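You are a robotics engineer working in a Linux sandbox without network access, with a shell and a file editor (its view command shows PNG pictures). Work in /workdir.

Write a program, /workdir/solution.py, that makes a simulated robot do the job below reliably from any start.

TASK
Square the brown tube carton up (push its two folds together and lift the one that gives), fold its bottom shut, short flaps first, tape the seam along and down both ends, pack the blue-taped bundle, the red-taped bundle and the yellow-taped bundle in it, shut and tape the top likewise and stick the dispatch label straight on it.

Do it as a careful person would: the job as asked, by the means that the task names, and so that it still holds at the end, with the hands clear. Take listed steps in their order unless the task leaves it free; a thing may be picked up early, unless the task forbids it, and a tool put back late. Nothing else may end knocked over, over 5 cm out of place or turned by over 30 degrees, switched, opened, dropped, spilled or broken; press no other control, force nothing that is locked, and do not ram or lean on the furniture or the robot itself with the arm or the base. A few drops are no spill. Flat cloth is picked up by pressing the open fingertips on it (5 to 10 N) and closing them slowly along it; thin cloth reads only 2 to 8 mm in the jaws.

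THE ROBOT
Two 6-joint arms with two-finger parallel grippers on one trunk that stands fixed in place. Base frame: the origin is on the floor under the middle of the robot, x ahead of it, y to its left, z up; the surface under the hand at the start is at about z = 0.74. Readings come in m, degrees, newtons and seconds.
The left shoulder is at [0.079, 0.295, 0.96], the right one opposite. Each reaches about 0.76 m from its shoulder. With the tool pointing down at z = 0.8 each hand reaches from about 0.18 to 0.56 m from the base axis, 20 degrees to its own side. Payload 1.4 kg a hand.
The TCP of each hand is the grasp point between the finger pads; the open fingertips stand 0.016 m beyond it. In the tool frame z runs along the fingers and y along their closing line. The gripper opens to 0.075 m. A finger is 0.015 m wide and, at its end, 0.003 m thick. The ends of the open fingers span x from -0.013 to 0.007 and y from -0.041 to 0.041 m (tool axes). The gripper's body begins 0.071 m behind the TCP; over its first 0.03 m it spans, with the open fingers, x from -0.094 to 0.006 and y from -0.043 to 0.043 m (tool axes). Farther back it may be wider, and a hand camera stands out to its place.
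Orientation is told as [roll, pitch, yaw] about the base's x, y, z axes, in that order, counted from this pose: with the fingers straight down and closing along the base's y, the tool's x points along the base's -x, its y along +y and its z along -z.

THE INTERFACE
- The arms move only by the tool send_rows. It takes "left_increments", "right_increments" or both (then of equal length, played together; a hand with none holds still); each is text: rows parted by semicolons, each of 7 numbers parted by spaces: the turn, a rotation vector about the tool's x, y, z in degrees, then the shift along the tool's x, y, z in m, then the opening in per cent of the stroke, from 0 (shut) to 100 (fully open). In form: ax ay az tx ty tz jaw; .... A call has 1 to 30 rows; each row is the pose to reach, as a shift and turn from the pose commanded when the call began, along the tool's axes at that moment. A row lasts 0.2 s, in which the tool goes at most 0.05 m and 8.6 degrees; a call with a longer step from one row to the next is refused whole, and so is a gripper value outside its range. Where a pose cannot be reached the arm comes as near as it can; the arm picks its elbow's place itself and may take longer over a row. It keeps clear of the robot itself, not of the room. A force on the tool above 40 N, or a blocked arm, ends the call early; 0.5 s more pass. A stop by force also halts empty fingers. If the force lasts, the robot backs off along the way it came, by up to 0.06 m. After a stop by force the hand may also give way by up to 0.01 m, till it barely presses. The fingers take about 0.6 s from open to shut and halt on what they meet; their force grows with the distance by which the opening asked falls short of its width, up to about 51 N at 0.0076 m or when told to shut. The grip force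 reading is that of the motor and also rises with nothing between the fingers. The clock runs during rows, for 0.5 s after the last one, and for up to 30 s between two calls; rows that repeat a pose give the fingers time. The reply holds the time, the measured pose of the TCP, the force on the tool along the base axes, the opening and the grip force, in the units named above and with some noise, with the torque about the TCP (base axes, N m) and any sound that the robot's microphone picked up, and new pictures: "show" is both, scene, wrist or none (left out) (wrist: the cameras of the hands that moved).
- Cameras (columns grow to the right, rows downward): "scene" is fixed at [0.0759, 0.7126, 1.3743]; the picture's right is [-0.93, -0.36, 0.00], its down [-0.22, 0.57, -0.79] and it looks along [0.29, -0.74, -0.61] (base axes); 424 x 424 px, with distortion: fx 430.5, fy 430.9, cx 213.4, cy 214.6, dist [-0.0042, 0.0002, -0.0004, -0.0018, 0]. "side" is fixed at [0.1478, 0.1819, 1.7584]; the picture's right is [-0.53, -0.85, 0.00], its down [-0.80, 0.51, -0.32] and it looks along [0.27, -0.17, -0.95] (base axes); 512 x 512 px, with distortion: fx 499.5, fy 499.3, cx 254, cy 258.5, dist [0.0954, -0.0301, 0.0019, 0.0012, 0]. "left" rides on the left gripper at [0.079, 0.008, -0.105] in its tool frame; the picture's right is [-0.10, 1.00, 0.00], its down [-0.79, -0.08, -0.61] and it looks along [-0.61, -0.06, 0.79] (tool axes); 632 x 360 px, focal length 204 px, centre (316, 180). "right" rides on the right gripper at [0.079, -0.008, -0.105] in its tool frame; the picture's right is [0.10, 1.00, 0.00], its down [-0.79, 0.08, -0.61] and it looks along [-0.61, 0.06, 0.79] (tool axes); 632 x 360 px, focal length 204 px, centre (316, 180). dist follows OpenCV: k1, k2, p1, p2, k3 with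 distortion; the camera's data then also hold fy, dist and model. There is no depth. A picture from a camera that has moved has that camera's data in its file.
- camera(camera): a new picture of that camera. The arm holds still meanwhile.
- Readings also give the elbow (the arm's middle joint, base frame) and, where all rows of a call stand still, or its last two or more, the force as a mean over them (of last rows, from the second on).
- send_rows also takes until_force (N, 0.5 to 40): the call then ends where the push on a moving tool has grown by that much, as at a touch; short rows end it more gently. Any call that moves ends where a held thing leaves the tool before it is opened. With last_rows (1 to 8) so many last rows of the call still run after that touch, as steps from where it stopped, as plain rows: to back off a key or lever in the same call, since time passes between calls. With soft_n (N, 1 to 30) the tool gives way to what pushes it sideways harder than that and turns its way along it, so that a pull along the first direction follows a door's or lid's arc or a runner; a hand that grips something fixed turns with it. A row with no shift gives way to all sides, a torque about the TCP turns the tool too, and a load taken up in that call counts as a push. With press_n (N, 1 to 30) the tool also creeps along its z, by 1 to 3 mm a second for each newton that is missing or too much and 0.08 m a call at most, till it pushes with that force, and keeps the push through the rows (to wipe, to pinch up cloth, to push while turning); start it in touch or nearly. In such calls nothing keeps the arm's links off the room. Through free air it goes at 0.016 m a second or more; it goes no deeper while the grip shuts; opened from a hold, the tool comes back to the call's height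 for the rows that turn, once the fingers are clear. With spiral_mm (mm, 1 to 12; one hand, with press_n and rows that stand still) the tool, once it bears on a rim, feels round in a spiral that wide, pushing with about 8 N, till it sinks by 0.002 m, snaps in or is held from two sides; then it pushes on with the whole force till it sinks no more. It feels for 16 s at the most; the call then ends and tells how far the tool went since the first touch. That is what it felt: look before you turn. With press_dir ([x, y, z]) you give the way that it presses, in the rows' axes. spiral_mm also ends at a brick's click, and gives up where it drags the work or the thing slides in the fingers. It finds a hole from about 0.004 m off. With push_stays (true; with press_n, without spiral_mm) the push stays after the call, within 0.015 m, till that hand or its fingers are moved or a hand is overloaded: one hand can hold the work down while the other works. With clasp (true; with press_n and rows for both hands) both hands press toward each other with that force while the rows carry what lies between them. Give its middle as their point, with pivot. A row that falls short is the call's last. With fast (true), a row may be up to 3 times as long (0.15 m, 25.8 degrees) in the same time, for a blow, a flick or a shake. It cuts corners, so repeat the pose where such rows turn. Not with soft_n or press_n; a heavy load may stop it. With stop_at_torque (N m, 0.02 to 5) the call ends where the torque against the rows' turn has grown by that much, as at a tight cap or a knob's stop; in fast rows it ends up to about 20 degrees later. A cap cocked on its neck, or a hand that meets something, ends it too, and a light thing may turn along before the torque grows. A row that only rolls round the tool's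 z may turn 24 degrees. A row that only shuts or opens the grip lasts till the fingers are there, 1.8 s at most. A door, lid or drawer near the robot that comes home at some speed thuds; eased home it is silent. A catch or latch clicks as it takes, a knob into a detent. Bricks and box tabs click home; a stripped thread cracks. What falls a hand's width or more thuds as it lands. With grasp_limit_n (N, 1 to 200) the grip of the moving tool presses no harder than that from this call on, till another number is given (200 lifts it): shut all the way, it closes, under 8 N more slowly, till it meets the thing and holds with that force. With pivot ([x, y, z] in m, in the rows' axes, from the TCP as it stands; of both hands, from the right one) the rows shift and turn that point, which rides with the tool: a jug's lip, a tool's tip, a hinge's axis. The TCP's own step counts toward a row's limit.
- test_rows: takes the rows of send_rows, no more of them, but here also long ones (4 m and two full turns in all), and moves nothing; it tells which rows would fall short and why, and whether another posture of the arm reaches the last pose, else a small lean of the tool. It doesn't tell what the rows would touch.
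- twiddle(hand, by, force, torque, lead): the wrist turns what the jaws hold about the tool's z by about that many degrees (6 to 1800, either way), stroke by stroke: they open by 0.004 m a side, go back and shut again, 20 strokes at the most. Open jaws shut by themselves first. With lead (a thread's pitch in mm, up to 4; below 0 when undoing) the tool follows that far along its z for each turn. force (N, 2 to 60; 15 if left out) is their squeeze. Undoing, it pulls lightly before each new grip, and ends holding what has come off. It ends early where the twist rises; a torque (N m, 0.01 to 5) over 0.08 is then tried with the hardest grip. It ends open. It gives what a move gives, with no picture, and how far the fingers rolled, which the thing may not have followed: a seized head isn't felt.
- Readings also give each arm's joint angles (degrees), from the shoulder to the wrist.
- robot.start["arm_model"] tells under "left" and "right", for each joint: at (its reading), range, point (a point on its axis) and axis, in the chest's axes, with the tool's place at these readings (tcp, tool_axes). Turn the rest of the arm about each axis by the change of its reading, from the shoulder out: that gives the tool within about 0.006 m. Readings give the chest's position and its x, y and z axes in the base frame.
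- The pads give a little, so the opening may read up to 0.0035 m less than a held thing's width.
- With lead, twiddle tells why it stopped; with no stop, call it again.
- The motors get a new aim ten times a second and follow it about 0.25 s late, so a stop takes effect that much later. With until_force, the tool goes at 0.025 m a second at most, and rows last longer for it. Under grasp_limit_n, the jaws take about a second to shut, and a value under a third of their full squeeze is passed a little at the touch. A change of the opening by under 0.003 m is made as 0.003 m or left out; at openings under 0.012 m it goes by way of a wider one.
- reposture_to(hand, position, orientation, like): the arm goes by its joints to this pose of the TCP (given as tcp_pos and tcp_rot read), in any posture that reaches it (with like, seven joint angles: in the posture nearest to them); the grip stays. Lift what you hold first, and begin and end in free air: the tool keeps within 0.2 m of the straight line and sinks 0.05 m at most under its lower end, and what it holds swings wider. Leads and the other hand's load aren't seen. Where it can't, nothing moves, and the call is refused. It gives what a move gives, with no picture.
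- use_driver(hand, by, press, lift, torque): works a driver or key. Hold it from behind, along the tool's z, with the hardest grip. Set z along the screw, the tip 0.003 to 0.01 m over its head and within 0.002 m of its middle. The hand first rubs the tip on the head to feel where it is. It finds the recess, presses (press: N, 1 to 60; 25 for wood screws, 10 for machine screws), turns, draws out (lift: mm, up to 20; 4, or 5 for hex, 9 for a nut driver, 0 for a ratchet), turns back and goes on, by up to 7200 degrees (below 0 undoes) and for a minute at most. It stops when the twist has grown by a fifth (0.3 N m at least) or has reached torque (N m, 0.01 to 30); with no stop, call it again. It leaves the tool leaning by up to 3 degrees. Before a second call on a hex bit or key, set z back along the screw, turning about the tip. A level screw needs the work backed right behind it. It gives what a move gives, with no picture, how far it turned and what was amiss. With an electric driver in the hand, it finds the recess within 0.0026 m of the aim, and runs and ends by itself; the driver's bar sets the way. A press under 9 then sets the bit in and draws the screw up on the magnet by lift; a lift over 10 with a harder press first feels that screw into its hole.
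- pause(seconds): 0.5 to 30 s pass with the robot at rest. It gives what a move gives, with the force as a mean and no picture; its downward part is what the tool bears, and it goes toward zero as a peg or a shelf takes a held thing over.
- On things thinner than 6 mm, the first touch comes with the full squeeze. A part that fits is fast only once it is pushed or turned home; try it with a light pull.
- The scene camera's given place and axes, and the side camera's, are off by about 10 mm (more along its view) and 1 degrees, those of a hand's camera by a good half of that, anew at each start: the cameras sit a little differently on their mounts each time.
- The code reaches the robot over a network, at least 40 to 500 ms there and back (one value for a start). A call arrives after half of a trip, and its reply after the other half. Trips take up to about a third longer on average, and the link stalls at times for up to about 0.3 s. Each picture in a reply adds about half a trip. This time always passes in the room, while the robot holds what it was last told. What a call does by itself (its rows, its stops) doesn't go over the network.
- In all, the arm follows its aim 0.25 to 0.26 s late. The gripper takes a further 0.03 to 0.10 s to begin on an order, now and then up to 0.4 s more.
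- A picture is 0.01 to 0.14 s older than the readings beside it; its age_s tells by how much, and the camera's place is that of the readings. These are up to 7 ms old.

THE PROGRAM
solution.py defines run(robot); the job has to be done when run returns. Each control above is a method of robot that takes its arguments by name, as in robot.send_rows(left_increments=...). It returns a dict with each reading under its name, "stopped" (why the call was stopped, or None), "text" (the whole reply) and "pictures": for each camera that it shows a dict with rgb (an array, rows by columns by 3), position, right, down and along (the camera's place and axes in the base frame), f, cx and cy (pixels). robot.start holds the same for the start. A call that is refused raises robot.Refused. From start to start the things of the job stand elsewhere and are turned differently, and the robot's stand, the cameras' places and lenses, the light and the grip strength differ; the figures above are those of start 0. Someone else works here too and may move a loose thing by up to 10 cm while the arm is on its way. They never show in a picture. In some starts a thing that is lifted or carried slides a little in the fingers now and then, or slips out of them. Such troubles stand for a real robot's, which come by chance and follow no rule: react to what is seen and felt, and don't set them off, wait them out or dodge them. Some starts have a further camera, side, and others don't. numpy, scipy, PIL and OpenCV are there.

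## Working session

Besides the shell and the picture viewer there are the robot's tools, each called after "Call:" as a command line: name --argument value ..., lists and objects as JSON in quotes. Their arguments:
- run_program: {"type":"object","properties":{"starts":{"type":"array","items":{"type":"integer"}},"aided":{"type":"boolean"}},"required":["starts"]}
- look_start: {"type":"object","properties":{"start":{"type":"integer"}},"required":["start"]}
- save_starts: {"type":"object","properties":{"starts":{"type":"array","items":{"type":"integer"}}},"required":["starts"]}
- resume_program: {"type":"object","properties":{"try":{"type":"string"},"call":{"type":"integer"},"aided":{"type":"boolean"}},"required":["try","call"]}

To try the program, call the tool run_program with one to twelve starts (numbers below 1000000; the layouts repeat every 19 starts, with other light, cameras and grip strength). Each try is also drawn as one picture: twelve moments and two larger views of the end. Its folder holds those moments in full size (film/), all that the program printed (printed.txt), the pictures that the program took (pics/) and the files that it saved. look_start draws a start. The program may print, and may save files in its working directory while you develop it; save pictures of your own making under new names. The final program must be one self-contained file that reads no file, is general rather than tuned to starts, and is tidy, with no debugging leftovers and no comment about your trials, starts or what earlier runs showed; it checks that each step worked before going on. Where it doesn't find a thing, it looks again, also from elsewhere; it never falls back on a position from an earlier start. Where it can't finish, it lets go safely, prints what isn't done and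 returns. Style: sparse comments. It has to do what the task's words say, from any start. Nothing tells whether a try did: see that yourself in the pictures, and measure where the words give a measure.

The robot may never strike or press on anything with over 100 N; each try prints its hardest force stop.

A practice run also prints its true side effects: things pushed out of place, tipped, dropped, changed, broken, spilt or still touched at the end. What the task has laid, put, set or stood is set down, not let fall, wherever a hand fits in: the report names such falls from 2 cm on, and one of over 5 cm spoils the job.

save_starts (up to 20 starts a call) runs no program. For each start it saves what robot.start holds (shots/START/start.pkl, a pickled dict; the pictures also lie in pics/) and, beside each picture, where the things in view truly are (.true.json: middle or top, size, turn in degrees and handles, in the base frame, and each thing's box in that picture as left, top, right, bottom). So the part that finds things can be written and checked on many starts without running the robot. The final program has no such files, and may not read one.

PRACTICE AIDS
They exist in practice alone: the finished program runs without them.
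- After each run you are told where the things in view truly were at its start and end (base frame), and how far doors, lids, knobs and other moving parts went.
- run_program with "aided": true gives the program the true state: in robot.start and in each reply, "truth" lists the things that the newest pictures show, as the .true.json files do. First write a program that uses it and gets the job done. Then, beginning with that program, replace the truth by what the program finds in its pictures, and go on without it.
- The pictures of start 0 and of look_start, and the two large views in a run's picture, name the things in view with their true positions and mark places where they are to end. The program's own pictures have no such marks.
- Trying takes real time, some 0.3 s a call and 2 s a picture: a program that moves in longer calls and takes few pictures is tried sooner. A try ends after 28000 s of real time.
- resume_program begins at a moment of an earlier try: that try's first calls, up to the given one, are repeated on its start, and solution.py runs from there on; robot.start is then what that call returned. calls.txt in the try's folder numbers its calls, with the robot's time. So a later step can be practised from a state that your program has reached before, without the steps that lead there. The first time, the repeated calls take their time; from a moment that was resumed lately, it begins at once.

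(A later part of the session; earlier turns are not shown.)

```bash
cd /workdir; cat src/10_geometry.py src/20_arm.py src/30_motion.py
```

```text
"""Squares a tube carton up, tapes its bottom, packs three bundles, tapes its top and labels it."""
import math
import re
from types import SimpleNamespace

import cv2
import numpy as np
from scipy.spatial.transform import Rotation


class Trouble(Exception):
    """A step did not work."""


# ---------------------------------------------------------------- geometry (metres and degrees; all of it takes arrays)

UP = np.array([0.0, 0.0, 1.0])
TABLE = 0.74


def vec(*parts):
    return np.stack(np.broadcast_arrays(*parts), -1).astype(float)


def column(*values):
    """Moments of a motion, laid across the candidates of a search."""
    return np.array(values, float)[:, None]


def norm(v):
    return np.linalg.norm(v, axis=-1)


def unit(v):
    return v / (norm(v)[..., None] + 1e-12)


def sin(deg):
    return np.sin(np.radians(deg))


def cos(deg):
    return np.cos(np.radians(deg))


def wrap(deg, period=360.0):
    return (deg + period / 2) % period - period / 2


def heading(v):
    return np.degrees(np.arctan2(v[..., 1], v[..., 0]))


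def least(*scores):
    """For each candidate, its worst score over all moments; a little less where others are nearly as bad."""
    scores = np.array(np.broadcast_arrays(*[s.min(0) if np.ndim(s) > 1 else s for s in scores]))
    return scores.min(0) - 2.5 * np.log(np.exp((scores.min(0) - scores) / 2.5).sum(0))


def spin(axis, deg):
    R = np.zeros(np.shape(deg) + (3, 3))
    i, j = (axis + 1) % 3, (axis + 2) % 3
    R[..., axis, axis] = 1
    R[..., i, i] = R[..., j, j] = cos(deg)
    R[..., j, i] = sin(deg)
    R[..., i, j] = -R[..., j, i]
    return R


def rx(deg):
    return spin(0, deg)


def ry(deg):
    return spin(1, deg)


def rz(deg):
    return spin(2, deg)


def act(R, v):
    v = np.asarray(v, float)
    return v @ R.T if R.ndim == 2 else np.einsum("...ij,...j->...i", R, v)


def flip(R):
    return np.swapaxes(R, -1, -2)


def rotvec(R):
    return Rotation.from_matrix(np.array(R).reshape(-1, 3, 3)).as_rotvec(degrees=True).reshape(R.shape[:-1])


def from_rotvec(v):
    return Rotation.from_rotvec(np.array(v, float).reshape(-1, 3), degrees=True).as_matrix().reshape(np.shape(v) + (3,))


class Pose:
    def __init__(self, p=(0, 0, 0), R=np.eye(3)):
        self.p, self.R = np.asarray(p, float), np.asarray(R, float)

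    def __matmul__(self, other):
        if isinstance(other, Pose):
            return Pose(self @ other.p, self.R @ other.R)
        return act(self.R, other) + self.p

    def listed(self):
        shape = np.broadcast_shapes(self.p.shape[:-1], self.R.shape[:-2])
        places = np.broadcast_to(self.p, shape + (3,)).reshape(-1, 3)
        return [Pose(p, R) for p, R in zip(places, np.broadcast_to(self.R, shape + (3, 3)).reshape(-1, 3, 3))]

    def inv(self):
        return Pose(-act(flip(self.R), self.p), flip(self.R))

    def moved(self, x=0.0, y=0.0, z=0.0):
        return Pose(self.p + vec(x, y, z), self.R)

    def along(self, x=0.0, y=0.0, z=0.0):
        return Pose(self @ vec(x, y, z), self.R)

    def turned(self, R):
        return Pose(self.p, self.R @ R)

    def blend(self, other, share):
        share = np.asarray(share, float)[..., None]
        return Pose(self.p + share * (other.p - self.p), self.R @ from_rotvec(share * rotvec(flip(self.R) @ other.R)))

    def gap(self, other):
        return norm(other.p - self.p), norm(rotvec(flip(self.R) @ other.R))

    @property
    def yaw(self):
        return heading(self.R[..., 0])


def spot(x, y, yaw, z=TABLE):
    return Pose(vec(x, y, z), rz(yaw))


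def stacked(poses):
    return Pose([pose.p for pose in poses], [pose.R for pose in poses])


def nudge(values):
    return Pose(values[:3], from_rotvec(values[3:6]))


class Box:
    def __init__(self, pose, low, high):
        self.pose, self.half = pose.along(*np.add(low, high) / 2), np.subtract(high, low) / 2

    def distance(self, points):
        """From points, which run along their last axis but one, to the box; negative inside."""
        x, y, z = (points[..., k] - np.float32(self.pose.p[..., k, None]) for k in range(3))
        R, half = np.float32(self.pose.R)[..., None], np.float32(self.half)
        a, b, c = (np.abs(x * R[..., 0, k, :] + y * R[..., 1, k, :] + z * R[..., 2, k, :]) - half[k] for k in range(3))
        outside = np.sqrt(np.maximum(a, 0) ** 2 + np.maximum(b, 0) ** 2 + np.maximum(c, 0) ** 2)
        return outside + np.minimum(np.maximum(np.maximum(a, b), c), 0)

    def points(self, count=(2, 2, 2)):
        grid = vec(*np.meshgrid(*[np.linspace(-h, h, n) if n > 1 else [0] for h, n in zip(self.half, count)])).reshape(-1, 3)
        return self.pose.p[..., None, :] + grid @ flip(self.pose.R)

    def hit(self, origin, rays):
        """How far each ray gets before it enters the box."""
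        start, rays = self.pose.inv() @ origin, rays @ self.pose.R + 1e-9
        a, b = (-self.half - start) / rays, (self.half - start) / rays
        near, far = np.minimum(a, b).max(-1), np.maximum(a, b).min(-1)
        return np.where((near < far) & (near > 0), near, np.inf)


def spans(ranges):
    """A range is (low, wished, high[, weight]) or a fixed value. Gives the free ones' columns, and a way to name values."""
    free = {name: (*r, 4.0)[:4] for name, r in ranges.items() if isinstance(r, tuple)}
    return *np.array(list(free.values()), float).T, lambda values: SimpleNamespace(**{**ranges, **dict(zip(free, values))})


def search(score, enough=25.0, effort=1, **ranges):
    """Values whose scores are all good and that stay near the wished ones."""
    low, wished, high, weight, named = spans(ranges)
    rng = np.random.default_rng(1)
    count = 40 * len(low) * effort
    trials = np.vstack([np.clip(wished, low, high), rng.uniform(low, high, (2 * count, len(low)))])
    kept = np.zeros((0, len(low) + 2))
    for step in range(5 + 2 * effort):
        scores = np.array([np.broadcast_to(part, len(trials)) for part in score(named(trials.T))])
        worth = np.where(scores > 0, -enough * np.expm1(-2 * np.abs(scores) / enough), 3 * scores).sum(0)
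        worth -= (2 * (trials - wished) / (high - low + 1e-9)) ** 2 @ weight
        kept = np.vstack([kept, np.column_stack([trials, scores.min(0), worth])])
        kept = kept[np.argsort(-kept[:, -1])[:count // 10]]
        a, b, c = kept[rng.integers(len(kept), size=(3, count)), :-2]
        noise = rng.normal(size=a.shape) * (high - low) * 0.12 * 0.7 ** step
        trials = np.clip(a + 0.5 * (b - c) + noise * (rng.random(a.shape) < 0.5), low, high)
    best = named(kept[0, :-2])
    best.ease = kept[0, -2]
    return best


# ---------------------------------------------------------------- the arms' build

HANDS = ("left", "right")
OTHER = {"left": "right", "right": "left"}
ROOT = {"left": vec(0.06, 0.3, 0.96), "right": vec(0.06, -0.3, 0.96)}
UPPER, FORE, FORE_BEND = 0.264, math.hypot(0.245, 0.06), math.atan2(0.06, 0.245)
WRIST_LINK, WRIST_TO_TCP = 0.074, vec(0.044, 0, 0.1663)
LOW, HIGH = vec(-148, -88, 2, -88, -88, -118), vec(148, 118, 175, 88, 88, 118)
DOWN = np.diag([-1.0, 1.0, -1.0])
STROKE = 0.075

# Points of the tool: the fingertips, the fingers' straight edge, the camera's front.
TIP, EDGE, LENS = vec(-0.002, 0, 0.016), vec(0.007, 0, -0.012), vec(0.085, 0, -0.103)

STIFFNESS = np.radians([80, 80, 80, 11, 10, 10])
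FRICTION_LAG = vec(0.2, 0.42, 0.1, 0.15, 0.17, 0.18)
LAG_SPREAD = vec(0.25, 0.45, 0.3, 0.3, 0.3, 0.3)
MOST_BEYOND = vec(0.115, 21.0)
LINK_GIVE = vec(0, 0.03, 0.02, 0.42, 0.45, 0.4)


def aim(yaw, lean=0.0, roll=0.0):
    """Fingers down with the camera behind them, leant toward the heading yaw, then rolled about themselves."""
    return rz(yaw) @ ry(-lean) @ DOWN @ rz(roll)


def with_point(point, place, R):
    """The tool's pose that has one of its points at a place."""
    return Pose(place - act(R, point), R)


def forward(hand, q):
    """The tool's pose, and a point and the axis of each joint."""
    R1 = rz(q[..., 0])
    R3 = R1 @ ry(q[..., 1] + q[..., 2] - 90)
    R4 = R3 @ ry(q[..., 3])
    R = R4 @ rz(q[..., 4]) @ rx(q[..., 5]) @ ry(90)
    shoulder = ROOT[hand] + 0.02 * R1[..., 0]
    elbow = shoulder + UPPER * (R1 @ ry(q[..., 1]))[..., 2]
    knuckle = elbow + R3 @ vec(0.245, 0, 0.06)
    wrist = knuckle + WRIST_LINK * R4[..., 0]
    points = np.stack([shoulder - 0.02 * R1[..., 0], shoulder, elbow, knuckle, wrist, wrist], -2)
    axes = np.stack([R1[..., 2], R1[..., 1], R1[..., 1], R1[..., 1], R4[..., 2], R[..., 2]], -2)
    return Pose(wrist + R @ WRIST_TO_TCP, R), points, axes


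def tool_at(hand, q):
    return forward(hand, q)[0]


def solve(hand, pose):
    """The joint angles for a pose, and the reach that is left."""
    wx, wy, wz = np.moveaxis(pose.p - pose.R @ WRIST_TO_TCP - ROOT[hand], -1, 0)
    q1 = np.arctan2(wy, wx)
    c, s = np.cos(q1), np.sin(q1)
    across = [c * pose.R[..., 1, k] - s * pose.R[..., 0, k] for k in range(3)]
    pitch = np.arctan2(-pose.R[..., 2, 2], c * pose.R[..., 0, 2] + s * pose.R[..., 1, 2])
    r = np.hypot(wx, wy) - 0.02 - WRIST_LINK * np.cos(pitch)
    z = wz + WRIST_LINK * np.sin(pitch)
    d = np.hypot(r, z)
    bend = np.arccos(np.clip((d * d - UPPER ** 2 - FORE ** 2) / (2 * UPPER * FORE), -1, 0.995))
    q2 = np.arctan2(r, z) - np.arctan2(FORE * np.sin(bend), UPPER + FORE * np.cos(bend))
    q3 = bend + FORE_BEND
    q = vec(q1, q2, q3, pitch - q2 - q3 + math.pi / 2, np.arcsin(np.clip(across[2], -1, 1)), np.arctan2(across[0], across[1]))
    return wrap(np.degrees(q)), UPPER + FORE - 0.004 - d


def levers(hand, q, point):
    """The joint torques for a unit force along each base axis at a point of the tool."""
    tool, points, axes = forward(hand, q)
    return np.cross(axes, (tool @ point)[..., None, :] - points)


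def pushing(hand, pose, force, point=TIP):
    """The command under which the soft arm stands at this pose while it pushes with this force."""
    q = solve(hand, pose)[0]
    return tool_at(hand, q + act(levers(hand, q, point), force) / STIFFNESS)


def sag(hand, q):
    """How far the links bend under their own weight, which the readings do not show."""
    tool, points, axes = forward(hand, q)
    middles = (points[..., 1:5, :] + points[..., 2:, :]) / 2
    centres = np.concatenate([middles, (tool @ vec(-0.03, 0, -0.1))[..., None, :]], -2)
    weights = np.triu(np.tile(vec(13.7, 9.8, 4.5, 3.9, 8.8), (6, 1)), -1)
    arms = np.cross(axes[..., None, :], centres[..., None, :, :] - points[..., None, :])[..., 2]
    return -(arms * weights).sum(-1) * LINK_GIVE


# ---------------------------------------------------------------- room to move

FINGER = np.array([(-0.003, 0, 0.009, 0.007), (-0.008, 0.001, -0.008, 0.011), (-0.022, 0.004, -0.026, 0.014),
                   (-0.044, 0.008, -0.045, 0.015), (-0.010, 0.008, -0.050, 0.015), (-0.080, 0.013, -0.058, 0.012)])
HAND = np.array([(x, y, -0.086, 0.016) for x in (-0.079, -0.044, -0.009) for y in (-0.034, 0.034)]
                + [(-0.044, 0, -0.125, 0.034), (0.04, 0, -0.122, 0.01), (0.087, 0, -0.113, 0.019)])
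WRIST = np.array([(0.074, 0, 0, 0.036), (0.08, 0, 0.03, 0.03), (0.071, 0, 0.065, 0.037)])
FOREARM = np.array([(0.248, 0, 0.057, 0.05), (0.2, 0, 0.062, 0.043), (0.15, 0, 0.066, 0.037), (0.1, 0, 0.06, 0.038), (0.032, 0, 0.054, 0.066)])
UPPER_ARM = np.array([(0, 0, 0.26, 0.047), (0, 0, 0.18, 0.058), (0, 0, 0.1, 0.055), (0, 0, 0.03, 0.06)])
FINGERS, GRIPPER = 2 * len(FINGER), 2 * len(FINGER) + len(HAND)
NOTHING = np.zeros((0, 4))
ARM_GAP = 0.008
SWEEP = vec(7, 7, 6, 4.5, 3.5, 2)
TABLE_TOP = Box(Pose(), (-1, -2, TABLE - 1), (2, 2, TABLE))
TRUNK = [Box(Pose(), (-0.06, -0.41, 0.775), (0.18, 0.41, 0.835)), Box(Pose(), (-0.082, -0.035, 0.8), (-0.012, 0.035, 1.8))] + [
    Box(Pose(root), (-0.057, -0.057, -0.13), (0.057, 0.057, 0.048)) for root in ROOT.values()]


class Stance:
    """An arm at some joint angles, as balls that fill its fingers, its hand, what it holds and its links."""

    def __init__(self, hand, q, jaw=0.0, held=NOTHING, reach=1.0):
        self.hand, self.q, self.reach = hand, q, reach
        tool, points, _ = forward(hand, q)
        finger, base = FINGER + vec(0, jaw * STROKE / 200, 0, 0), rz(q[..., 0])
        links = [(tool.p, tool.R, np.vstack([finger, finger * vec(1, -1, 1, 1), HAND, held])),
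                 (points[..., 3, :], base @ ry(q[..., 1:4].sum(-1) - 90), WRIST),
                 (points[..., 2, :], base @ ry(q[..., 1:3].sum(-1) - 90), FOREARM), (points[..., 1, :], base @ ry(q[..., 1]), UPPER_ARM)]
        centres = np.concatenate([p[..., None, :] + balls[:, :3] @ flip(R) for p, R, balls in links], -2)
        self.centres = np.moveaxis(np.ascontiguousarray(np.moveaxis(centres, -1, 0), np.float32), 0, -1)
        self.radii = np.float32(np.concatenate([balls[:, 3] for _, _, balls in links]))

    def gap(self, box, first=0):
        return 1000 * (box.distance(self.centres[..., first:-3, :]) - self.radii[first:-3]).min(-1)

    def apart(self, other):
        a, b = np.ascontiguousarray(self.centres), other.centres
        squares = (a * a).sum(-1)[..., None] + (b * b).sum(-1)[..., None, :] - 2 * a @ np.ascontiguousarray(flip(b))
        gaps = np.sqrt(np.abs(squares)) - (self.radii[:, None] + other.radii)
        return 1000 * (gaps.reshape(*gaps.shape[:-2], -1).min(-1) - ARM_GAP)


def route(clearance, a, b, gap):
    """Joint angles that lead from a to b clear of everything, or None. A tree of short legs grows from each end."""
    rng, ends = np.random.default_rng(gap), [(q, clearance(q) - 2) for q in (a, b)]

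    def far(u, v):
        return norm((u - v) * SWEEP)

    def free(q):
        return clearance(q) > np.minimum(gap, np.minimum(*[there + 0.1 * far(q, end) for end, there in ends]))

    def open_between(u, v):
        return free(np.linspace(u, v, 2 + int(far(u, v) / 6))).all()

    def back(nodes, parents, k):
        return [nodes[k], *back(nodes, parents, parents[k])] if k else [nodes[0]]

    def tightened(way):
        ahead, way = [point for u, v in zip(way, way[1:]) for point in ((u + v) / 2, v)], way[:1]
        while ahead:
            skip = next((n for n in range(len(ahead) - 1, 0, -1) if open_between(way[-1], ahead[n])), 0)
            way, ahead = [*way, ahead[skip]], ahead[skip + 1:]
        return way

    if open_between(a, b):
        return [a, b]
    trees = [(a[None], [0]), (b[None], [0])]
    for step in range(160):
        (nodes, parents), (others, _) = trees[step % 2], trees[1 - step % 2]
        wanted = np.arange(len(others))[-16:]
        strays = np.vstack([nodes, others])[rng.integers(len(nodes) + len(others), size=32)] + rng.normal(size=(32, 6)) * rng.choice((30, 90), (32, 1)) / SWEEP
        aims = np.vstack([others[wanted], strays])
        nearest = far(aims[:, None], nodes).argmin(1)
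        length = far(aims, nodes[nearest])
        legs = nodes[nearest] + (aims - nodes[nearest]) * (np.minimum(1, 90 / (length + 1e-9)) * column(*np.arange(1, 16) / 15))[..., None]
        reached = np.cumprod(free(legs), 0).sum(0)
        for k in np.flatnonzero(((reached == 15) & (length < 90))[:len(wanted)]):
            way = back(nodes, parents, nearest[k])[::-1] + back(*trees[1 - step % 2], wanted[k])
            return tightened(tightened(tightened(way)[::-1])[::-1])[::-1 if step % 2 else 1]
        grown = np.flatnonzero(reached > 2)
        trees[step % 2] = np.vstack([nodes, legs[reached[grown] - 1, grown]]), [*parents, *nearest[grown]]
    return None


# ---------------------------------------------------------------- motion

class Arms:
    """Moves the arms in true coordinates: the joints' offsets are taken off orders and put on readings."""

    def __init__(self, robot):
        self.robot, self.reply = robot, robot.start
        self.offset = {hand: np.zeros(6) for hand in HANDS}
        self.told = {hand: self.reading(hand) for hand in HANDS}
        self.jaw = {hand: min(100.0, 100 * self.width(hand) / STROKE) for hand in HANDS}
        self.held = {hand: NOTHING for hand in HANDS}
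        self.load = {hand: (0.0, TIP) for hand in HANDS}
        self.adrift, self.sounds, self.beyond = set(HANDS), [], MOST_BEYOND
        self.boxes = {"trunk": TRUNK}

    def reading(self, hand):
        R = Rotation.from_euler("xyz", self.reply[hand + "_tcp_rot"], degrees=True).as_matrix()
        return Pose(self.reply[hand + "_tcp_pos"], R @ DOWN)

    def width(self, hand):
        return self.reply[hand + "_width"]

    def true_joints(self, hand, pose):
        q = solve(hand, pose)[0] + self.offset[hand]
        return q + sag(hand, q)

    def hold(self, hand, grip=Pose(), balls=NOTHING, weight=0.0):
        """Notes what the hand carries: the tool's pose and some balls, both in the thing's axes."""
        self.held[hand] = np.column_stack([grip.inv() @ balls[:, :3], balls[:, 3]])
        self.load[hand] = (weight, grip.inv() @ vec(0, 0, 0.025))

    def give(self, hand, q):
        weight, middle = self.load[hand]
        return act(levers(hand, q, middle), weight * UP) / STIFFNESS

    def orders(self, hand, path):
        """What to command for a path; each joint is aimed a little beyond its goal, to make up for its friction."""
        before, lag = self.true_joints(hand, self.reading(hand)), 0.0
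        for q in [solve(hand, pose)[0] for part in path for pose in part.listed()]:
            before, lag = q, np.clip(lag + 6 * (q - before), -1, 1)
            yield tool_at(hand, np.clip(q + lag * FRICTION_LAG + self.give(hand, q) - sag(hand, q) - self.offset[hand], LOW + 0.5, HIGH - 0.5))

    def tool(self, hand):
        return tool_at(hand, self.true_joints(hand, self.reading(hand)))

    def aimed_joints(self, hand):
        q = self.true_joints(hand, self.told[hand])
        return q - self.give(hand, q)

    def aimed(self, hand):
        return tool_at(hand, self.aimed_joints(hand))

    def felt(self, hand, point=TIP):
        """The force with which that point of the tool pushes, from how far the joints give."""
        q = self.true_joints(hand, self.reading(hand))
        give = (self.aimed_joints(hand) - q) / LAG_SPREAD
        return np.linalg.lstsq(levers(hand, q, point) / (STIFFNESS * LAG_SPREAD)[:, None], give, rcond=None)[0]

    def stance(self, hand, pose=None, jaw=0.0, held=NOTHING):
        if pose is None:
            return Stance(hand, self.true_joints(hand, self.reading(hand)), self.jaw[hand], self.held[hand])
        q, reach = solve(hand, pose)
        return Stance(hand, q, jaw, held, reach)

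    def obstacles(self, *without):
        return [box for name, group in self.boxes.items() if name not in without for box in group]

    def ease(self, *stances, beside=None, touch=(), avoid=(), without=()):
        """The least gap in mm, where a degree to a joint's limit counts as three; the fingers may touch some boxes."""
        boxes = self.obstacles("carton", *without)
        scores = [stances[0].apart(other) for other in (*stances[1:], beside) if other]
        for s in stances:
            q = s.q - self.offset[s.hand]
            scores += [5 + 3 * np.minimum(q - LOW, HIGH - q).min(-1), 4 + 1500 * s.reach]
            scores += [s.gap(box) for box in (*boxes, *avoid)] + [s.gap(box, FINGERS) for box in (TABLE_TOP, *touch)]
        return least(*scores)

    def send(self, rows, **options):
        count = len(next(iter(rows.values())))
        for first in range(0, count, 30):
            parts, texts = {hand: todo[first:first + 30] for hand, todo in rows.items()}, {}
            for hand, part in parts.items():
                steps = self.told[hand].inv() @ stacked([pose for pose, _ in part])
                texts[hand + "_increments"] = ";".join("%.3f %.3f %.3f %.5f %.5f %.5f %.1f" % (*turn, *shift, jaw)
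                                                       for turn, shift, (_, jaw) in zip(rotvec(steps.R), steps.p, part))
            self.reply = self.robot.send_rows(**texts, **options)
            self.sounds += re.findall(r"\w+", "".join(re.findall("heard:(.*)", self.reply["text"])))
            for hand, part in parts.items():
                self.told[hand], self.jaw[hand] = part[-1]
            if self.reply["stopped"] or "out of reach" in self.reply["text"]:
                self.told.update({hand: self.reading(hand) for hand in rows})
                self.adrift.update(HANDS)
                raise Trouble("a move was cut short (%s)" % (self.reply["stopped"] or "out of reach"))

    def move(self, speed=0.1, turn=30.0, jaw=None, **paths):
        """The hands pass their poses in step."""
        paths = {hand: [self.told[hand], *self.orders(hand, path if isinstance(path, list) else [path])] for hand, path in paths.items()}
        rows = {hand: [] for hand in paths}
        for k in range(1, max(map(len, paths.values()))):
            legs = {hand: (path[min(k, len(path)) - 1], path[min(k, len(path) - 1)]) for hand, path in paths.items()}
            far, turned = np.max([a.gap(b) for a, b in legs.values()], 0)
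            count = max(1, math.ceil(5 * max(far / speed, turned / turn)))
            for hand, (a, b) in legs.items():
                opening = (jaw or {}).get(hand, self.jaw[hand])
                rows[hand] += [(pose, opening) for pose in a.blend(b, np.arange(1, count + 1) / count).listed()]
        self.send(rows)

    def grip(self, hand, jaw, force=200):
        if jaw != self.jaw[hand]:
            self.send({hand: [(self.told[hand], jaw)]}, grasp_limit_n=force)

    def exact(self, tolerance=0.0012, speed=0.05, **poses):
        """Brings the tools closely to their poses in free air."""
        for _ in range(3):
            if poses:
                self.move(speed, **poses)
            poses = {hand: pose for hand, pose in poses.items() if (np.abs(self.tool(hand).p - pose.p) > tolerance).any()}

    def feel_table(self, **poses):
        """Presses fingertips lightly on the table. Gives for each hand how much higher than reckoned it meets it."""
        self.move(0.05, **{hand: [pose.moved(z=0.008), pushing(hand, pose, -3 * UP)] for hand, pose in poses.items()})
        errors = {hand: (self.tool(hand) @ TIP - pose @ TIP)[2] for hand, pose in poses.items()}
        return {hand: error if -0.007 < error < 0.014 else 0.0 for hand, error in errors.items()}

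    def bear_down(self, hand, most, beside=None):
        """Presses where the fingers stand, as hard as the soft arm can without counting as blocked or as about to meet the robot.

        The robot judges both by the commanded poses; beside is the other hand's path meanwhile."""
        def commanded(hand, path):
            return stacked(list(self.orders(hand, [path])))

        pushes = pushing(hand, self.tool(hand), -np.arange(6, most + 0.1, 0.5)[:, None] * UP)
        orders = commanded(hand, pushes)
        arm = self.stance(hand, Pose(orders.p[:, None], orders.R[:, None]), self.jaw[hand])
        gaps = [arm.gap(box) for box in TRUNK] + ([arm.apart(self.stance(OTHER[hand], commanded(OTHER[hand], beside), 30))] if beside else [])
        allowed = (np.transpose(self.reading(hand).gap(orders)) < self.beyond).all(1) & (np.hstack(gaps).min(1) > 2)
        try:
            self.move(0.08, **{hand: pushes.listed()[max(0, np.cumprod(allowed).sum() - 1)]})
        except Trouble:
            self.beyond = 0.92 * self.beyond
            raise

    def anchor(self, hand):
        """After a stop the commanded pose is known only roughly; an absolute order settles it."""
        try:
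            self.reply = self.robot.reposture_to(hand=hand, position=list(self.reply[hand + "_tcp_pos"]),
                                                 orientation=list(self.reply[hand + "_tcp_rot"]),
                                                 like=list(self.reply[hand + "_joint angles"]))
            self.adrift.discard(hand)
        except self.robot.Refused:
            pass

    def go(self, hand, goal, speed=0.24, without=()):
        """Travels to a pose round whatever is in the way."""
        if hand in self.adrift:
            self.told[hand] = self.reading(hand)
            self.anchor(hand)
        other = self.stance(OTHER[hand])
        boxes = [TABLE_TOP, *self.obstacles(*without)]

        def clearance(q):
            s, read = Stance(hand, q, self.jaw[hand], self.held[hand]), q - self.offset[hand]
            return np.min([6 * np.minimum(read - LOW, HIGH - read).min(-1), s.apart(other)] + [s.gap(box) for box in boxes], 0)

        for gap in (25, 12, 4):
            way = route(clearance, self.stance(hand).q, solve(hand, goal)[0], gap)
            if way:
                break
        else:
            raise Trouble("no way for the %s hand" % hand)
        poses, speed = [], min(speed, 0.15) if self.load[hand][0] else speed
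        for a, b in zip(way, way[1:]):
            fine = np.linspace(a, b, 21)
            far, turned = 20 * np.max(tool_at(hand, fine[:-1]).gap(tool_at(hand, fine[1:])), 1)
            count = max(1, math.ceil(max(far / 0.19, turned / 33) / speed))
            poses += [tool_at(hand, np.linspace(a, b, count + 1)[1:]), tool_at(hand, b)]
        self.move(0.245, 42, **{hand: poses[:-1]})
```

```bash
cd /workdir; cat src/50_things.py src/60_looking.py
```

```text
# ---------------------------------------------------------------- the things

CARD = 0.0036
LENGTH, WIDTH, DEPTH = 0.24, 0.16, 0.101
HALF = ((LENGTH + CARD) / 2, (WIDTH + CARD) / 2)
SPAN = (WIDTH / 2, LENGTH / 2) * 2
FLAP, SLOT = 0.08, 0.004

# The carton's x points to the robot's left or toward the robot, so the flaps are the left, near, right and far one.
SIDES = ("left", "near", "right", "far")
OPEN, CREASED, TRAPPED, FOLDED, SHUT = (0, 0, 0, 0), (50, 0, 50, 0), (85, 0, 85, 35), (85, 42, 85, 42), (90, 90, 90, 90)
FLAP_STAGES = (OPEN, (0, 0, 50, 0), CREASED, TRAPPED, FOLDED, SHUT)


class Carton:
    """Stands at a spot, its lower end open or sealed. The frame is in the middle of the upper mouth, x along the seam.

    Sides count round from +x, so 0 and 2 are the short ones."""

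    def __init__(self, at, corner=90.0, flaps=OPEN, sealed=False):
        self.at, self.corner, self.flaps, self.sealed = at, corner, tuple(flaps), sealed
        self.height = DEPTH + 0.001 + (CARD if sealed else FLAP)
        self.frame = self.mouth()

    def mouth(self):
        return self.at.along(z=self.height)

    def but(self, **changes):
        return type(self)(**{"at": self.at, "corner": self.corner, "flaps": self.flaps, "sealed": self.sealed, **changes})

    def reversed(self):
        return self.but(at=self.at.turned(rz(180)), flaps=self.flaps[2:] + self.flaps[:2])

    def wall(self, k):
        """The middle of a wall's upper edge: x outward, y along the edge."""
        slant = vec(cos(self.corner), sin(self.corner), 0)
        middle, facing = (vec(LENGTH / 2, 0, 0), self.corner - 90) if k % 2 == 0 else (WIDTH / 2 * slant, 90)
        return self.frame @ (Pose(R=rz(180 * (k // 2))) @ Pose(middle, rz(facing)).along(CARD / 2))

    def flap(self, k, angle):
        """A flap's axes: x out of its outer face, z from its hinge to its edge."""
        return self.wall(k).along(z=-CARD * (k % 2 == 0)).turned(ry(-np.asarray(angle)))

    def shapes(self):
        solids = []
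        for k, half in enumerate(SPAN):
            lower = self.wall(k).along(z=-DEPTH + CARD * (k % 2 == 0)).turned(rx(180) @ ry(-90 * self.sealed))
            solids.append(slab(self.wall(k), (-CARD / 2, -half, -DEPTH), (CARD / 2, half, 0)))
            solids += [slab(pose, (-CARD / 2, SLOT - half, 0), (CARD / 2, half - SLOT, FLAP)) for pose in (self.flap(k, self.flaps[k]), lower)]
        return [("card", solids)]

    def walls(self):
        return [Box(self.wall(k), (-CARD / 2, -half, -self.height), (CARD / 2, half, 0)) for k, half in enumerate(SPAN)]

    def leaf(self, k, angle=None):
        flap = self.flap(k, self.flaps[k] if angle is None else angle)
        return Box(flap, (-CARD / 2, SLOT - SPAN[k], 0), (CARD / 2, SPAN[k] - SLOT, FLAP))

    def boxes(self):
        return self.walls() + [self.leaf(k) for k in range(4)]

    def bulk(self, above=0.0):
        return Box(self.frame, (-HALF[0] - CARD / 2, -HALF[1] - CARD / 2, -self.height), (HALF[0] + CARD / 2, HALF[1] + CARD / 2, above))


class Lying(Carton):
    """On a long wall, with the spot under the middle of it: x toward the fold that rises, y away from the mouth."""

    def mouth(self):
        return self.at @ Pose(vec(WIDTH / 2 * cos(self.corner), -DEPTH / 2, CARD + WIDTH / 2 * sin(self.corner)), rx(90))


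def row(colour, z, xs, ys, weight=1.0):
    return [(colour, x, y, z, weight) for x in np.atleast_1d(xs) for y in np.atleast_1d(ys)]


def ring(colour, z, x, y, radius, count):
    return [(colour, x + radius * cos(a), y + radius * sin(a), z, 1.0) for a in np.arange(count) * 360 / count]


FLAT = SimpleNamespace(
    name="carton", yaws=np.arange(-165, -14, 3), least=0.45,
    probes=row("card", 0.008, np.linspace(-0.105, 0.265, 7), (-0.112, 0, 0.112)) + row("card", 0.008, (-0.105, 0.265), (-0.055, 0.055))
    + row("card", 0.008, np.linspace(-0.1, 0.26, 6), (-0.15, 0.15), -1) + row("card", 0.008, (-0.14, 0.3), (-0.1, -0.03, 0.03, 0.1), -1),
    shapes=lambda at: Lying(at, 2).shapes(),
    boxes=lambda at: [Box(at, (-0.124, -0.131, 0), (0.284, 0.131, 0.013))])

BAND, BUNDLE_HALF = 0.062, vec(0.11, 0.019, 0.0175)


def bundle(colour):
    return SimpleNamespace(
        name=colour + " bundle", colour=colour, yaws=np.arange(-90, 90, 5), least=0.45, share=0.25,
        hand="left", jaw=80, squeeze=40, widths=(0.029, 0.047), weight=4.0,
        balls=np.array([(x, 0, BUNDLE_HALF[2], 0.02) for x in np.linspace(-0.095, 0.095, 7)]),
        probes=row(colour, 0.025, (-BAND - 0.005, -BAND + 0.005, BAND - 0.005, BAND + 0.005), (-0.006, 0.006))
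        + row(colour, 0.025, (-0.1, -0.02, 0.02, 0.1), 0, -1),
        shapes=lambda at: [(colour, [drum(at @ Pose((x, 0, 0.017), ry(90)), 0.019, -0.012, 0.012, 12) for x in (-BAND, BAND)])],
        boxes=lambda at: [Box(at.along(z=BUNDLE_HALF[2]), -BUNDLE_HALF, BUNDLE_HALF)])


BUNDLES = [bundle(colour) for colour in ("blue", "red", "yellow")]

# The tape gun lies on its side, its nose toward +x.
ROLL, ROLLER, GUN_MIDDLE = vec(0.034, 0.01, 0), vec(0.142, -0.05, 0), 0.029
GUN = SimpleNamespace(
    name="tape gun", yaws=np.arange(-180, 180, 5), least=0.4, share=0.55,
    hand="right", jaw=70, squeeze=200, widths=(0.017, 0.026), weight=4.9,
    balls=np.array([(x, -0.017, GUN_MIDDLE, 0.02) for x in (-0.138, -0.105)] + [(0.1, -0.025, GUN_MIDDLE, 0.031), (0.14, -0.043, GUN_MIDDLE, 0.028)]
                   + [(0.028 + 0.03 * cos(a), 0.007 + 0.03 * sin(a), GUN_MIDDLE, 0.03) for a in range(0, 360, 72)]),
    probes=ring("orange", 0.053, *ROLL[:2], 0.045, 8) + ring("blue", 0.053, *ROLL[:2], 0.024, 4)
    + row("blue", 0.035, np.linspace(-0.14, -0.05, 6), -0.017) + row("blue", 0.035, (-0.12, -0.07), (-0.055, 0.02), -1),
    shapes=lambda at: [("orange", [drum(at.along(*ROLL), 0.053, 0.004, 0.052)]),
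                       ("blue", [drum(at.along(*ROLL), 0.036, 0.051, 0.052)]),
                       ("blue", [slab(at, (-0.1535, -0.027, 0.014), (-0.028, -0.007, 0.044))])],
    boxes=lambda at: [Box(at, (-0.155, -0.03, 0), (-0.03, -0.004, 0.048)), Box(at, (-0.035, -0.055, 0), (0.09, 0.064, 0.058)),
                      Box(at, (0.09, -0.063, 0), (0.157, -0.01, 0.056))])

# The label lies on its feeder and overhangs it toward -x.
LABEL_HALF, LABEL_HEIGHT = (0.057, 0.038), 0.0752
LABEL = SimpleNamespace(
    name="label", yaws=np.arange(-60, 91, 5), least=0.35, share=0.55,
    probes=row("white", LABEL_HEIGHT, (-0.048, -0.015, 0.015, 0.048), (-0.03, 0.03))
    + row("white", LABEL_HEIGHT, (-0.04, 0, 0.04), (-0.05, 0.05), -1) + row("white", LABEL_HEIGHT, (-0.07, 0.07), (-0.02, 0.02), -1),
    shapes=lambda at: [("white", [slab(at, (-LABEL_HALF[0], -LABEL_HALF[1], LABEL_HEIGHT), (*LABEL_HALF, LABEL_HEIGHT + 0.0001))])],
    boxes=lambda at: [Box(at, (-0.036, -0.06, 0), (0.086, 0.06, 0.076)), Box(at, (-0.057, -0.038, 0.072), (0, 0.038, 0.078))])

# The leaflet leans back toward +x from the middle of its foot.
LEANING = 27.0
LEAFLET = SimpleNamespace(
    name="leaflet", yaws=np.arange(-30, 76, 3), least=0.3,
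    probes=[probe for z in (0.02, 0.12, 0.24) for x in [z * sin(LEANING) / cos(LEANING)] for probe in
            row("white", z, x, np.linspace(-0.195, 0.195, 7)) + row("white", z, x, (-0.235, 0.235), -1)]
    + row("white", 0.02, -0.035, np.linspace(-0.195, 0.195, 7), -1),
    shapes=lambda at: [("white", [slab(at.turned(ry(LEANING)), (0, -0.21, 0), (0.0001, 0.21, 0.297))])],
    boxes=lambda at: [Box(at.turned(ry(LEANING)), (0, -0.21, -0.05), (0.25, 0.21, 0.297))])


# ---------------------------------------------------------------- looking

REST = {"left": Pose((0.27, 0.4, 1.0), aim(15, 10)), "right": Pose((0.27, -0.4, 1.0), aim(-15, 10))}
LOW_DOWN = Box(Pose(), (-1, -1, 0), (2, 1, 0.86))
NEAR_ZONE = [LOW_DOWN, Box(Pose(), (0.49, -1, 0), (2, 1, 2)), Box(Pose(), (-1, 0.5, 0), (2, 1, 2)), Box(Pose(), (-1, -1, 0), (2, -0.56, 2))]
OFFSET_SPREAD = vec(1, 1, 1, 3, 3, 3)
MOUNT_SPREAD, STAND_SPREAD = vec(0.004, 0.004, 0.004, 0.6, 0.6, 0.6), vec(0.008, 0.008, 0.015, 1, 1, 1)


class Eyes(Arms):
    def __init__(self, robot):
        super().__init__(robot)
        self.cameras = list(robot.start["pictures"])
        self.fixed = [camera for camera in self.cameras if camera not in HANDS]
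        self.fix = {camera: np.zeros(6) for camera in self.cameras}
        self.gain = {camera: np.ones(3) for camera in self.cameras}
        self.first_views = [self.view(camera, picture) for camera, picture in robot.start["pictures"].items()]
        self.mount = {view.camera: view.mount for view in self.first_views}
        self.at = {}

    def view(self, camera, picture, screens=()):
        view = View(camera, picture, {hand: self.reading(hand) for hand in HANDS}, {hand: self.width(hand) for hand in HANDS})
        return self.develop(view, screens)

    def develop(self, view, screens=()):
        balls, solids = [], []
        view.pose = view.given @ nudge(self.fix[view.camera])
        for hand in HANDS:
            q = self.true_joints(hand, view.readings[hand])
            arm = Stance(hand, q, 100 * view.widths[hand] / STROKE, self.held[hand])
            balls.append(np.column_stack([arm.centres, arm.radii])[GRIPPER if hand == view.camera else 0:])
            if hand == view.camera:
                view.pose = tool_at(hand, q) @ view.mount @ nudge(self.fix[hand])
                solids = [view.pose @ (view.mount.inv() @ solid) for solid in gripper_solids(view.widths[hand])]
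        view.develop(self.gain[view.camera], np.vstack(balls), [*TRUNK, *screens], solids)
        return view

    def shoot(self, *cameras, screens=()):
        views = []
        for camera in cameras:
            reply = self.robot.camera(camera=camera)
            self.reply = {**self.reply, **reply}
            views.append(self.view(camera, reply["pictures"][camera], screens))
        return views

    def eye_pose(self, hand, target, bearing, slope, distance, roll, above=17.0):
        """The tool's pose from which its camera sees the target clear of the fingers."""
        R = aim(bearing, 90 - slope, roll + 90) @ rx(-above)
        return Pose(target, R).along(0, distance * sin(above), -distance * cos(above)) @ self.mount[hand].inv()

    def reach(self, hand, pose):
        try:
            self.go(hand, pose)
        except Trouble:
            return False
        return True

    def peer(self, hand, target, bearing=None, slope=(35, 60, 89), distance=(0.2, 0.27, 0.5), avoid=()):
        """Takes the hand where its camera sees the target well."""
        here, other = self.aimed_joints(hand), self.stance(OTHER[hand])
        ahead = heading(target - ROOT[hand])

        def score(c):
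            arm = self.stance(hand, self.eye_pose(hand, target, c.bearing, c.slope, c.distance, c.roll), self.jaw[hand], self.held[hand])
            room = np.minimum(self.ease(arm, beside=other, avoid=[TABLE_TOP, *self.boxes.get("carton", ()), *avoid]), 45)
            return [room - 0.004 * norm((arm.q - here) * SWEEP)]

        c = search(score, 35, bearing=bearing or (ahead - 120, ahead, ahead + 120, 1), slope=slope, distance=distance, roll=(-180, 0, 180, 0))
        return c.ease > 6 and self.reach(hand, self.eye_pose(hand, target, c.bearing, c.slope, c.distance, c.roll))

    def note(self, thing, values):
        self.at[thing.name] = spot(*values[:3])
        self.boxes[thing.name] = thing.boxes(self.at[thing.name])

    def spy(self, thing, views, near=None):
        """The thing's place on the table as these views show it, or None."""
        allowed = True if near is None else norm((PLAN - near)[..., :2]) < 0.16
        for box in self.boxes.get(GUN.name, ()) if thing is not GUN else ():
            allowed = allowed & (box.distance(PLAN + UP * (TABLE + 0.02)) > 0.09)
        values, score = find(views, thing.probes, thing.yaws, allowed)
        fit = adjust(lambda v: thing.shapes(spot(*v)), values, (0.02, 0.02, 6), views, (8, 4, 3))
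        if score > thing.least * (0.6 if fit.share > 0.65 and fit.matched > 60 else 1):
            return fit.values if fit.matched > 12 else values
        return None

    def sweep(self, screens=()):
        """Views of the table all round, from close to the robot."""
        for bearing in (0, 40, -40):
            for hand in HANDS:
                target = ROOT[hand] * vec(1, 0.7, 0) + vec(0.45 * cos(bearing), 0.45 * sin(bearing), TABLE)
                if self.peer(hand, target, slope=(35, 50, 80), distance=(0.3, 0.45, 0.6), avoid=NEAR_ZONE):
                    yield self.shoot(hand, *self.fixed, screens=screens)

    # ------------------------------------------------------------ calibration

    def telling_poses(self, hand, target, count):
        """Postures that look at the target and differ enough to tell each joint's offset from the camera's own."""
        rng = np.random.default_rng(2)
        draws = rng.uniform((-180, 40, 0.22, -180), (180, 88, 0.5, 180), (12000, 4))
        arm = self.stance(hand, self.eye_pose(hand, target, *draws.T), self.jaw[hand])
        q = arm.q[self.ease(arm, beside=self.stance(OTHER[hand]), avoid=NEAR_ZONE) > 15]
        tool, points, axes = forward(hand, q)
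        eye = tool @ self.mount[hand]
        shifts = np.radians(np.cross(axes, eye.p[:, None] - points)) @ eye.R / 0.002
        effects = np.concatenate([shifts, axes @ eye.R / 0.4], -1) * OFFSET_SPREAD[:, None]
        effects = np.concatenate([effects, np.tile(np.diag(MOUNT_SPREAD / vec(*[0.002] * 3, *[0.4] * 3)), (len(q), 1, 1))], 1)
        known, chosen = np.eye(12), []
        for _ in range(min(count, len(q))):
            best = np.linalg.slogdet(known + effects @ flip(effects))[1].argmax()
            known = known + effects[best] @ effects[best].T
            chosen.append(q[best])
        here = self.aimed_joints(hand)
        while chosen:
            here = chosen.pop(np.argmin([norm((q - here) * SWEEP) for q in chosen]))
            yield tool_at(hand, here)

    def tune(self, views, things, reaches):
        """Fits the joints' offsets, the cameras' places and the things' places to the views, all at once."""
        places = np.ravel([(*self.at[thing.name].p[:2], self.at[thing.name].yaw) for thing in things])
        begun = np.concatenate([*self.offset.values(), *self.fix.values(), places])
        spread = np.concatenate([OFFSET_SPREAD] * 2 + [MOUNT_SPREAD if camera in HANDS else STAND_SPREAD for camera in self.cameras]
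                                + [(0.03, 0.03, 6)] * len(things))
        count = 12 + 6 * len(self.cameras)
        joints = [self.true_joints(v.camera, v.readings[v.camera]) - self.offset[v.camera] if v.mount else None for v in views]

        def cameras(values):
            parts = values[:count].reshape(-1, 6)
            offset, fix = dict(zip(HANDS, parts)), {camera: nudge(part) for camera, part in zip(self.cameras, parts[2:])}
            return [(tool_at(v.camera, q + offset[v.camera]) @ v.mount if v.mount else v.given) @ fix[v.camera] for v, q in zip(views, joints)]

        def model(values):
            return [shape for thing, place in zip(things, values[count:].reshape(-1, 3)) for shape in thing.shapes(spot(*place))]

        fit = adjust(model, begun, spread, views, reaches, cameras, usual=np.append(np.zeros(count), places))
        parts = fit.values[:count].reshape(-1, 6)
        self.offset, self.fix = dict(zip(HANDS, parts)), dict(zip(self.cameras, parts[2:]))
        for thing, place in zip(things, fit.values[count:].reshape(-1, 3)):
            self.note(thing, place)
        for view in views:
            self.develop(view)
        return fit

    def balance(self, views):
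        """Scales each camera's colours so that the carton has its usual colour."""
        points = self.at["carton"] @ vec(*np.meshgrid(np.linspace(-0.08, 0.24, 9), np.linspace(-0.09, 0.09, 6)), 0.009)
        for camera in self.cameras:
            colours = np.vstack([np.zeros((0, 3))] + [pick(v.raw, v.project(points))[v.sees(points)] for v in views if v.camera == camera])
            if len(colours) > 15:
                self.gain[camera] = CARD_COLOUR / np.median(colours, 0)
        for view in views:
            self.develop(view)

    def calibrate(self):
        """The flat carton serves as the target: its outline from many postures tells where the hands truly are."""
        views, sweep = self.first_views, self.sweep()
        for _ in range(4):
            place, score = find(views, FLAT.probes, FLAT.yaws)
            while score < 0.3:
                views = next(sweep, None)
                if views is None:
                    raise Trouble("the carton is nowhere to be seen")
                place, score = find(views, FLAT.probes, FLAT.yaws)
            self.note(FLAT, place)
            views = []
            for hand in HANDS:
                self.go(OTHER[hand], REST[OTHER[hand]])
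                views += self.shoot(*self.fixed)
                for pose in self.telling_poses(hand, self.at["carton"] @ vec(0.08, 0, 0), 9):
                    if self.reach(hand, pose):
                        views += self.shoot(hand)
            views += self.shoot(*self.fixed)
            self.note(FLAT, find(views, FLAT.probes, FLAT.yaws)[0])
            self.tune(views, [FLAT], (32, 20, 10))
            self.balance(views)
            fit = self.tune(views, [FLAT], (10, 5, 3))
            if (fit.shares > 0.5).mean() > 0.85:
                return views
            views = views[-6:]
        raise Trouble("the cameras' pictures of the carton do not agree")

    def map_table(self, views):
        """The table reaches as far as the colour round the carton does, and a green bench may go on from it.

        Walls may stand along the table's remote sides, and may look much like it: no more room is counted on than the things need."""
        hue = lambda r, g, b, s: vec(r - b, 2 * g - r - b) / s[..., None]
        cells = PLAN + UP * TABLE
        away = self.boxes["carton"][0].distance(cells.reshape(-1, 3)).reshape(PLAN.shape[:2])
        near = cells[(away > 0.015) & (away < 0.05)][None]
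        colours = np.vstack([pick(v.rgb, v.project(near))[v.sees(near)] for v in views])
        usual = np.median(hue(*colours.T, colours.sum(1) + 30), 0)
        alike = evidence(views, lambda *rgbs: (0.045 - norm(hue(*rgbs) - usual)) / 0.015, cells) > 0.3
        parts = cv2.connectedComponents(cv2.morphologyEx(np.uint8(alike | (away < 0.02)), cv2.MORPH_OPEN, np.ones((4, 4))))[1]
        top = cells[parts == parts.flat[away.argmin()]]
        yaws = np.arange(-45, 45, 0.5) + wrap(self.at["carton"].yaw + 90)
        bounds = np.array([np.percentile(top @ rz(yaw), (0.1, 99.9), axis=0) for yaw in yaws])
        best = np.prod(np.diff(bounds, axis=1)[:, 0, :2], 1).argmin()
        self.table = Box(Pose(R=rz(yaws[best])), bounds[best, 0] - UP, bounds[best, 1] + UP)
        surface = (self.table.distance(cells) < 0.01) | (evidence(views, "green", cells) > 0.3)
        surface = cv2.morphologyEx(np.uint8(surface), cv2.MORPH_CLOSE, np.ones((4, 4)))
        self.footing = CELL * (cv2.distanceTransform(surface, cv2.DIST_L2, 3) - cv2.distanceTransform(1 - surface, cv2.DIST_L2, 3))
        self.boxes["walls"] = []
        for k in range(4):
            side = self.table.pose.turned(rz(90 * k)).along(self.table.half[k % 2])
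            if max((side.inv() @ root)[0] for root in ROOT.values()) < -0.25:
                outermost = max((side.inv() @ at.p)[0] for at in self.at.values())
                self.boxes["walls"].append(Box(side, (min(-0.02, outermost + 0.21), -2, -1), (1, 2, 1)))

    def survey(self):
        self.boxes["near zone"] = NEAR_ZONE
        views, sweep = self.calibrate(), self.sweep()
        things = [GUN, *BUNDLES, LABEL, LEAFLET]
        while True:
            for thing in things:
                place = None if thing.name in self.at else self.spy(thing, views)
                if place is not None:
                    self.note(thing, place)
            missing = [thing.name for thing in things if thing.name not in self.at]
            more = next(sweep, None) if missing else None
            if more is None:
                break
            views += more
        if set(missing) - {"leaflet"}:
            raise Trouble("not found: " + ", ".join(missing))
        self.tune(views, [FLAT, GUN, LABEL], (5, 3))
        self.go("left", REST["left"])
        self.map_table(views + self.shoot("left"))
        del self.boxes["near zone"]
```

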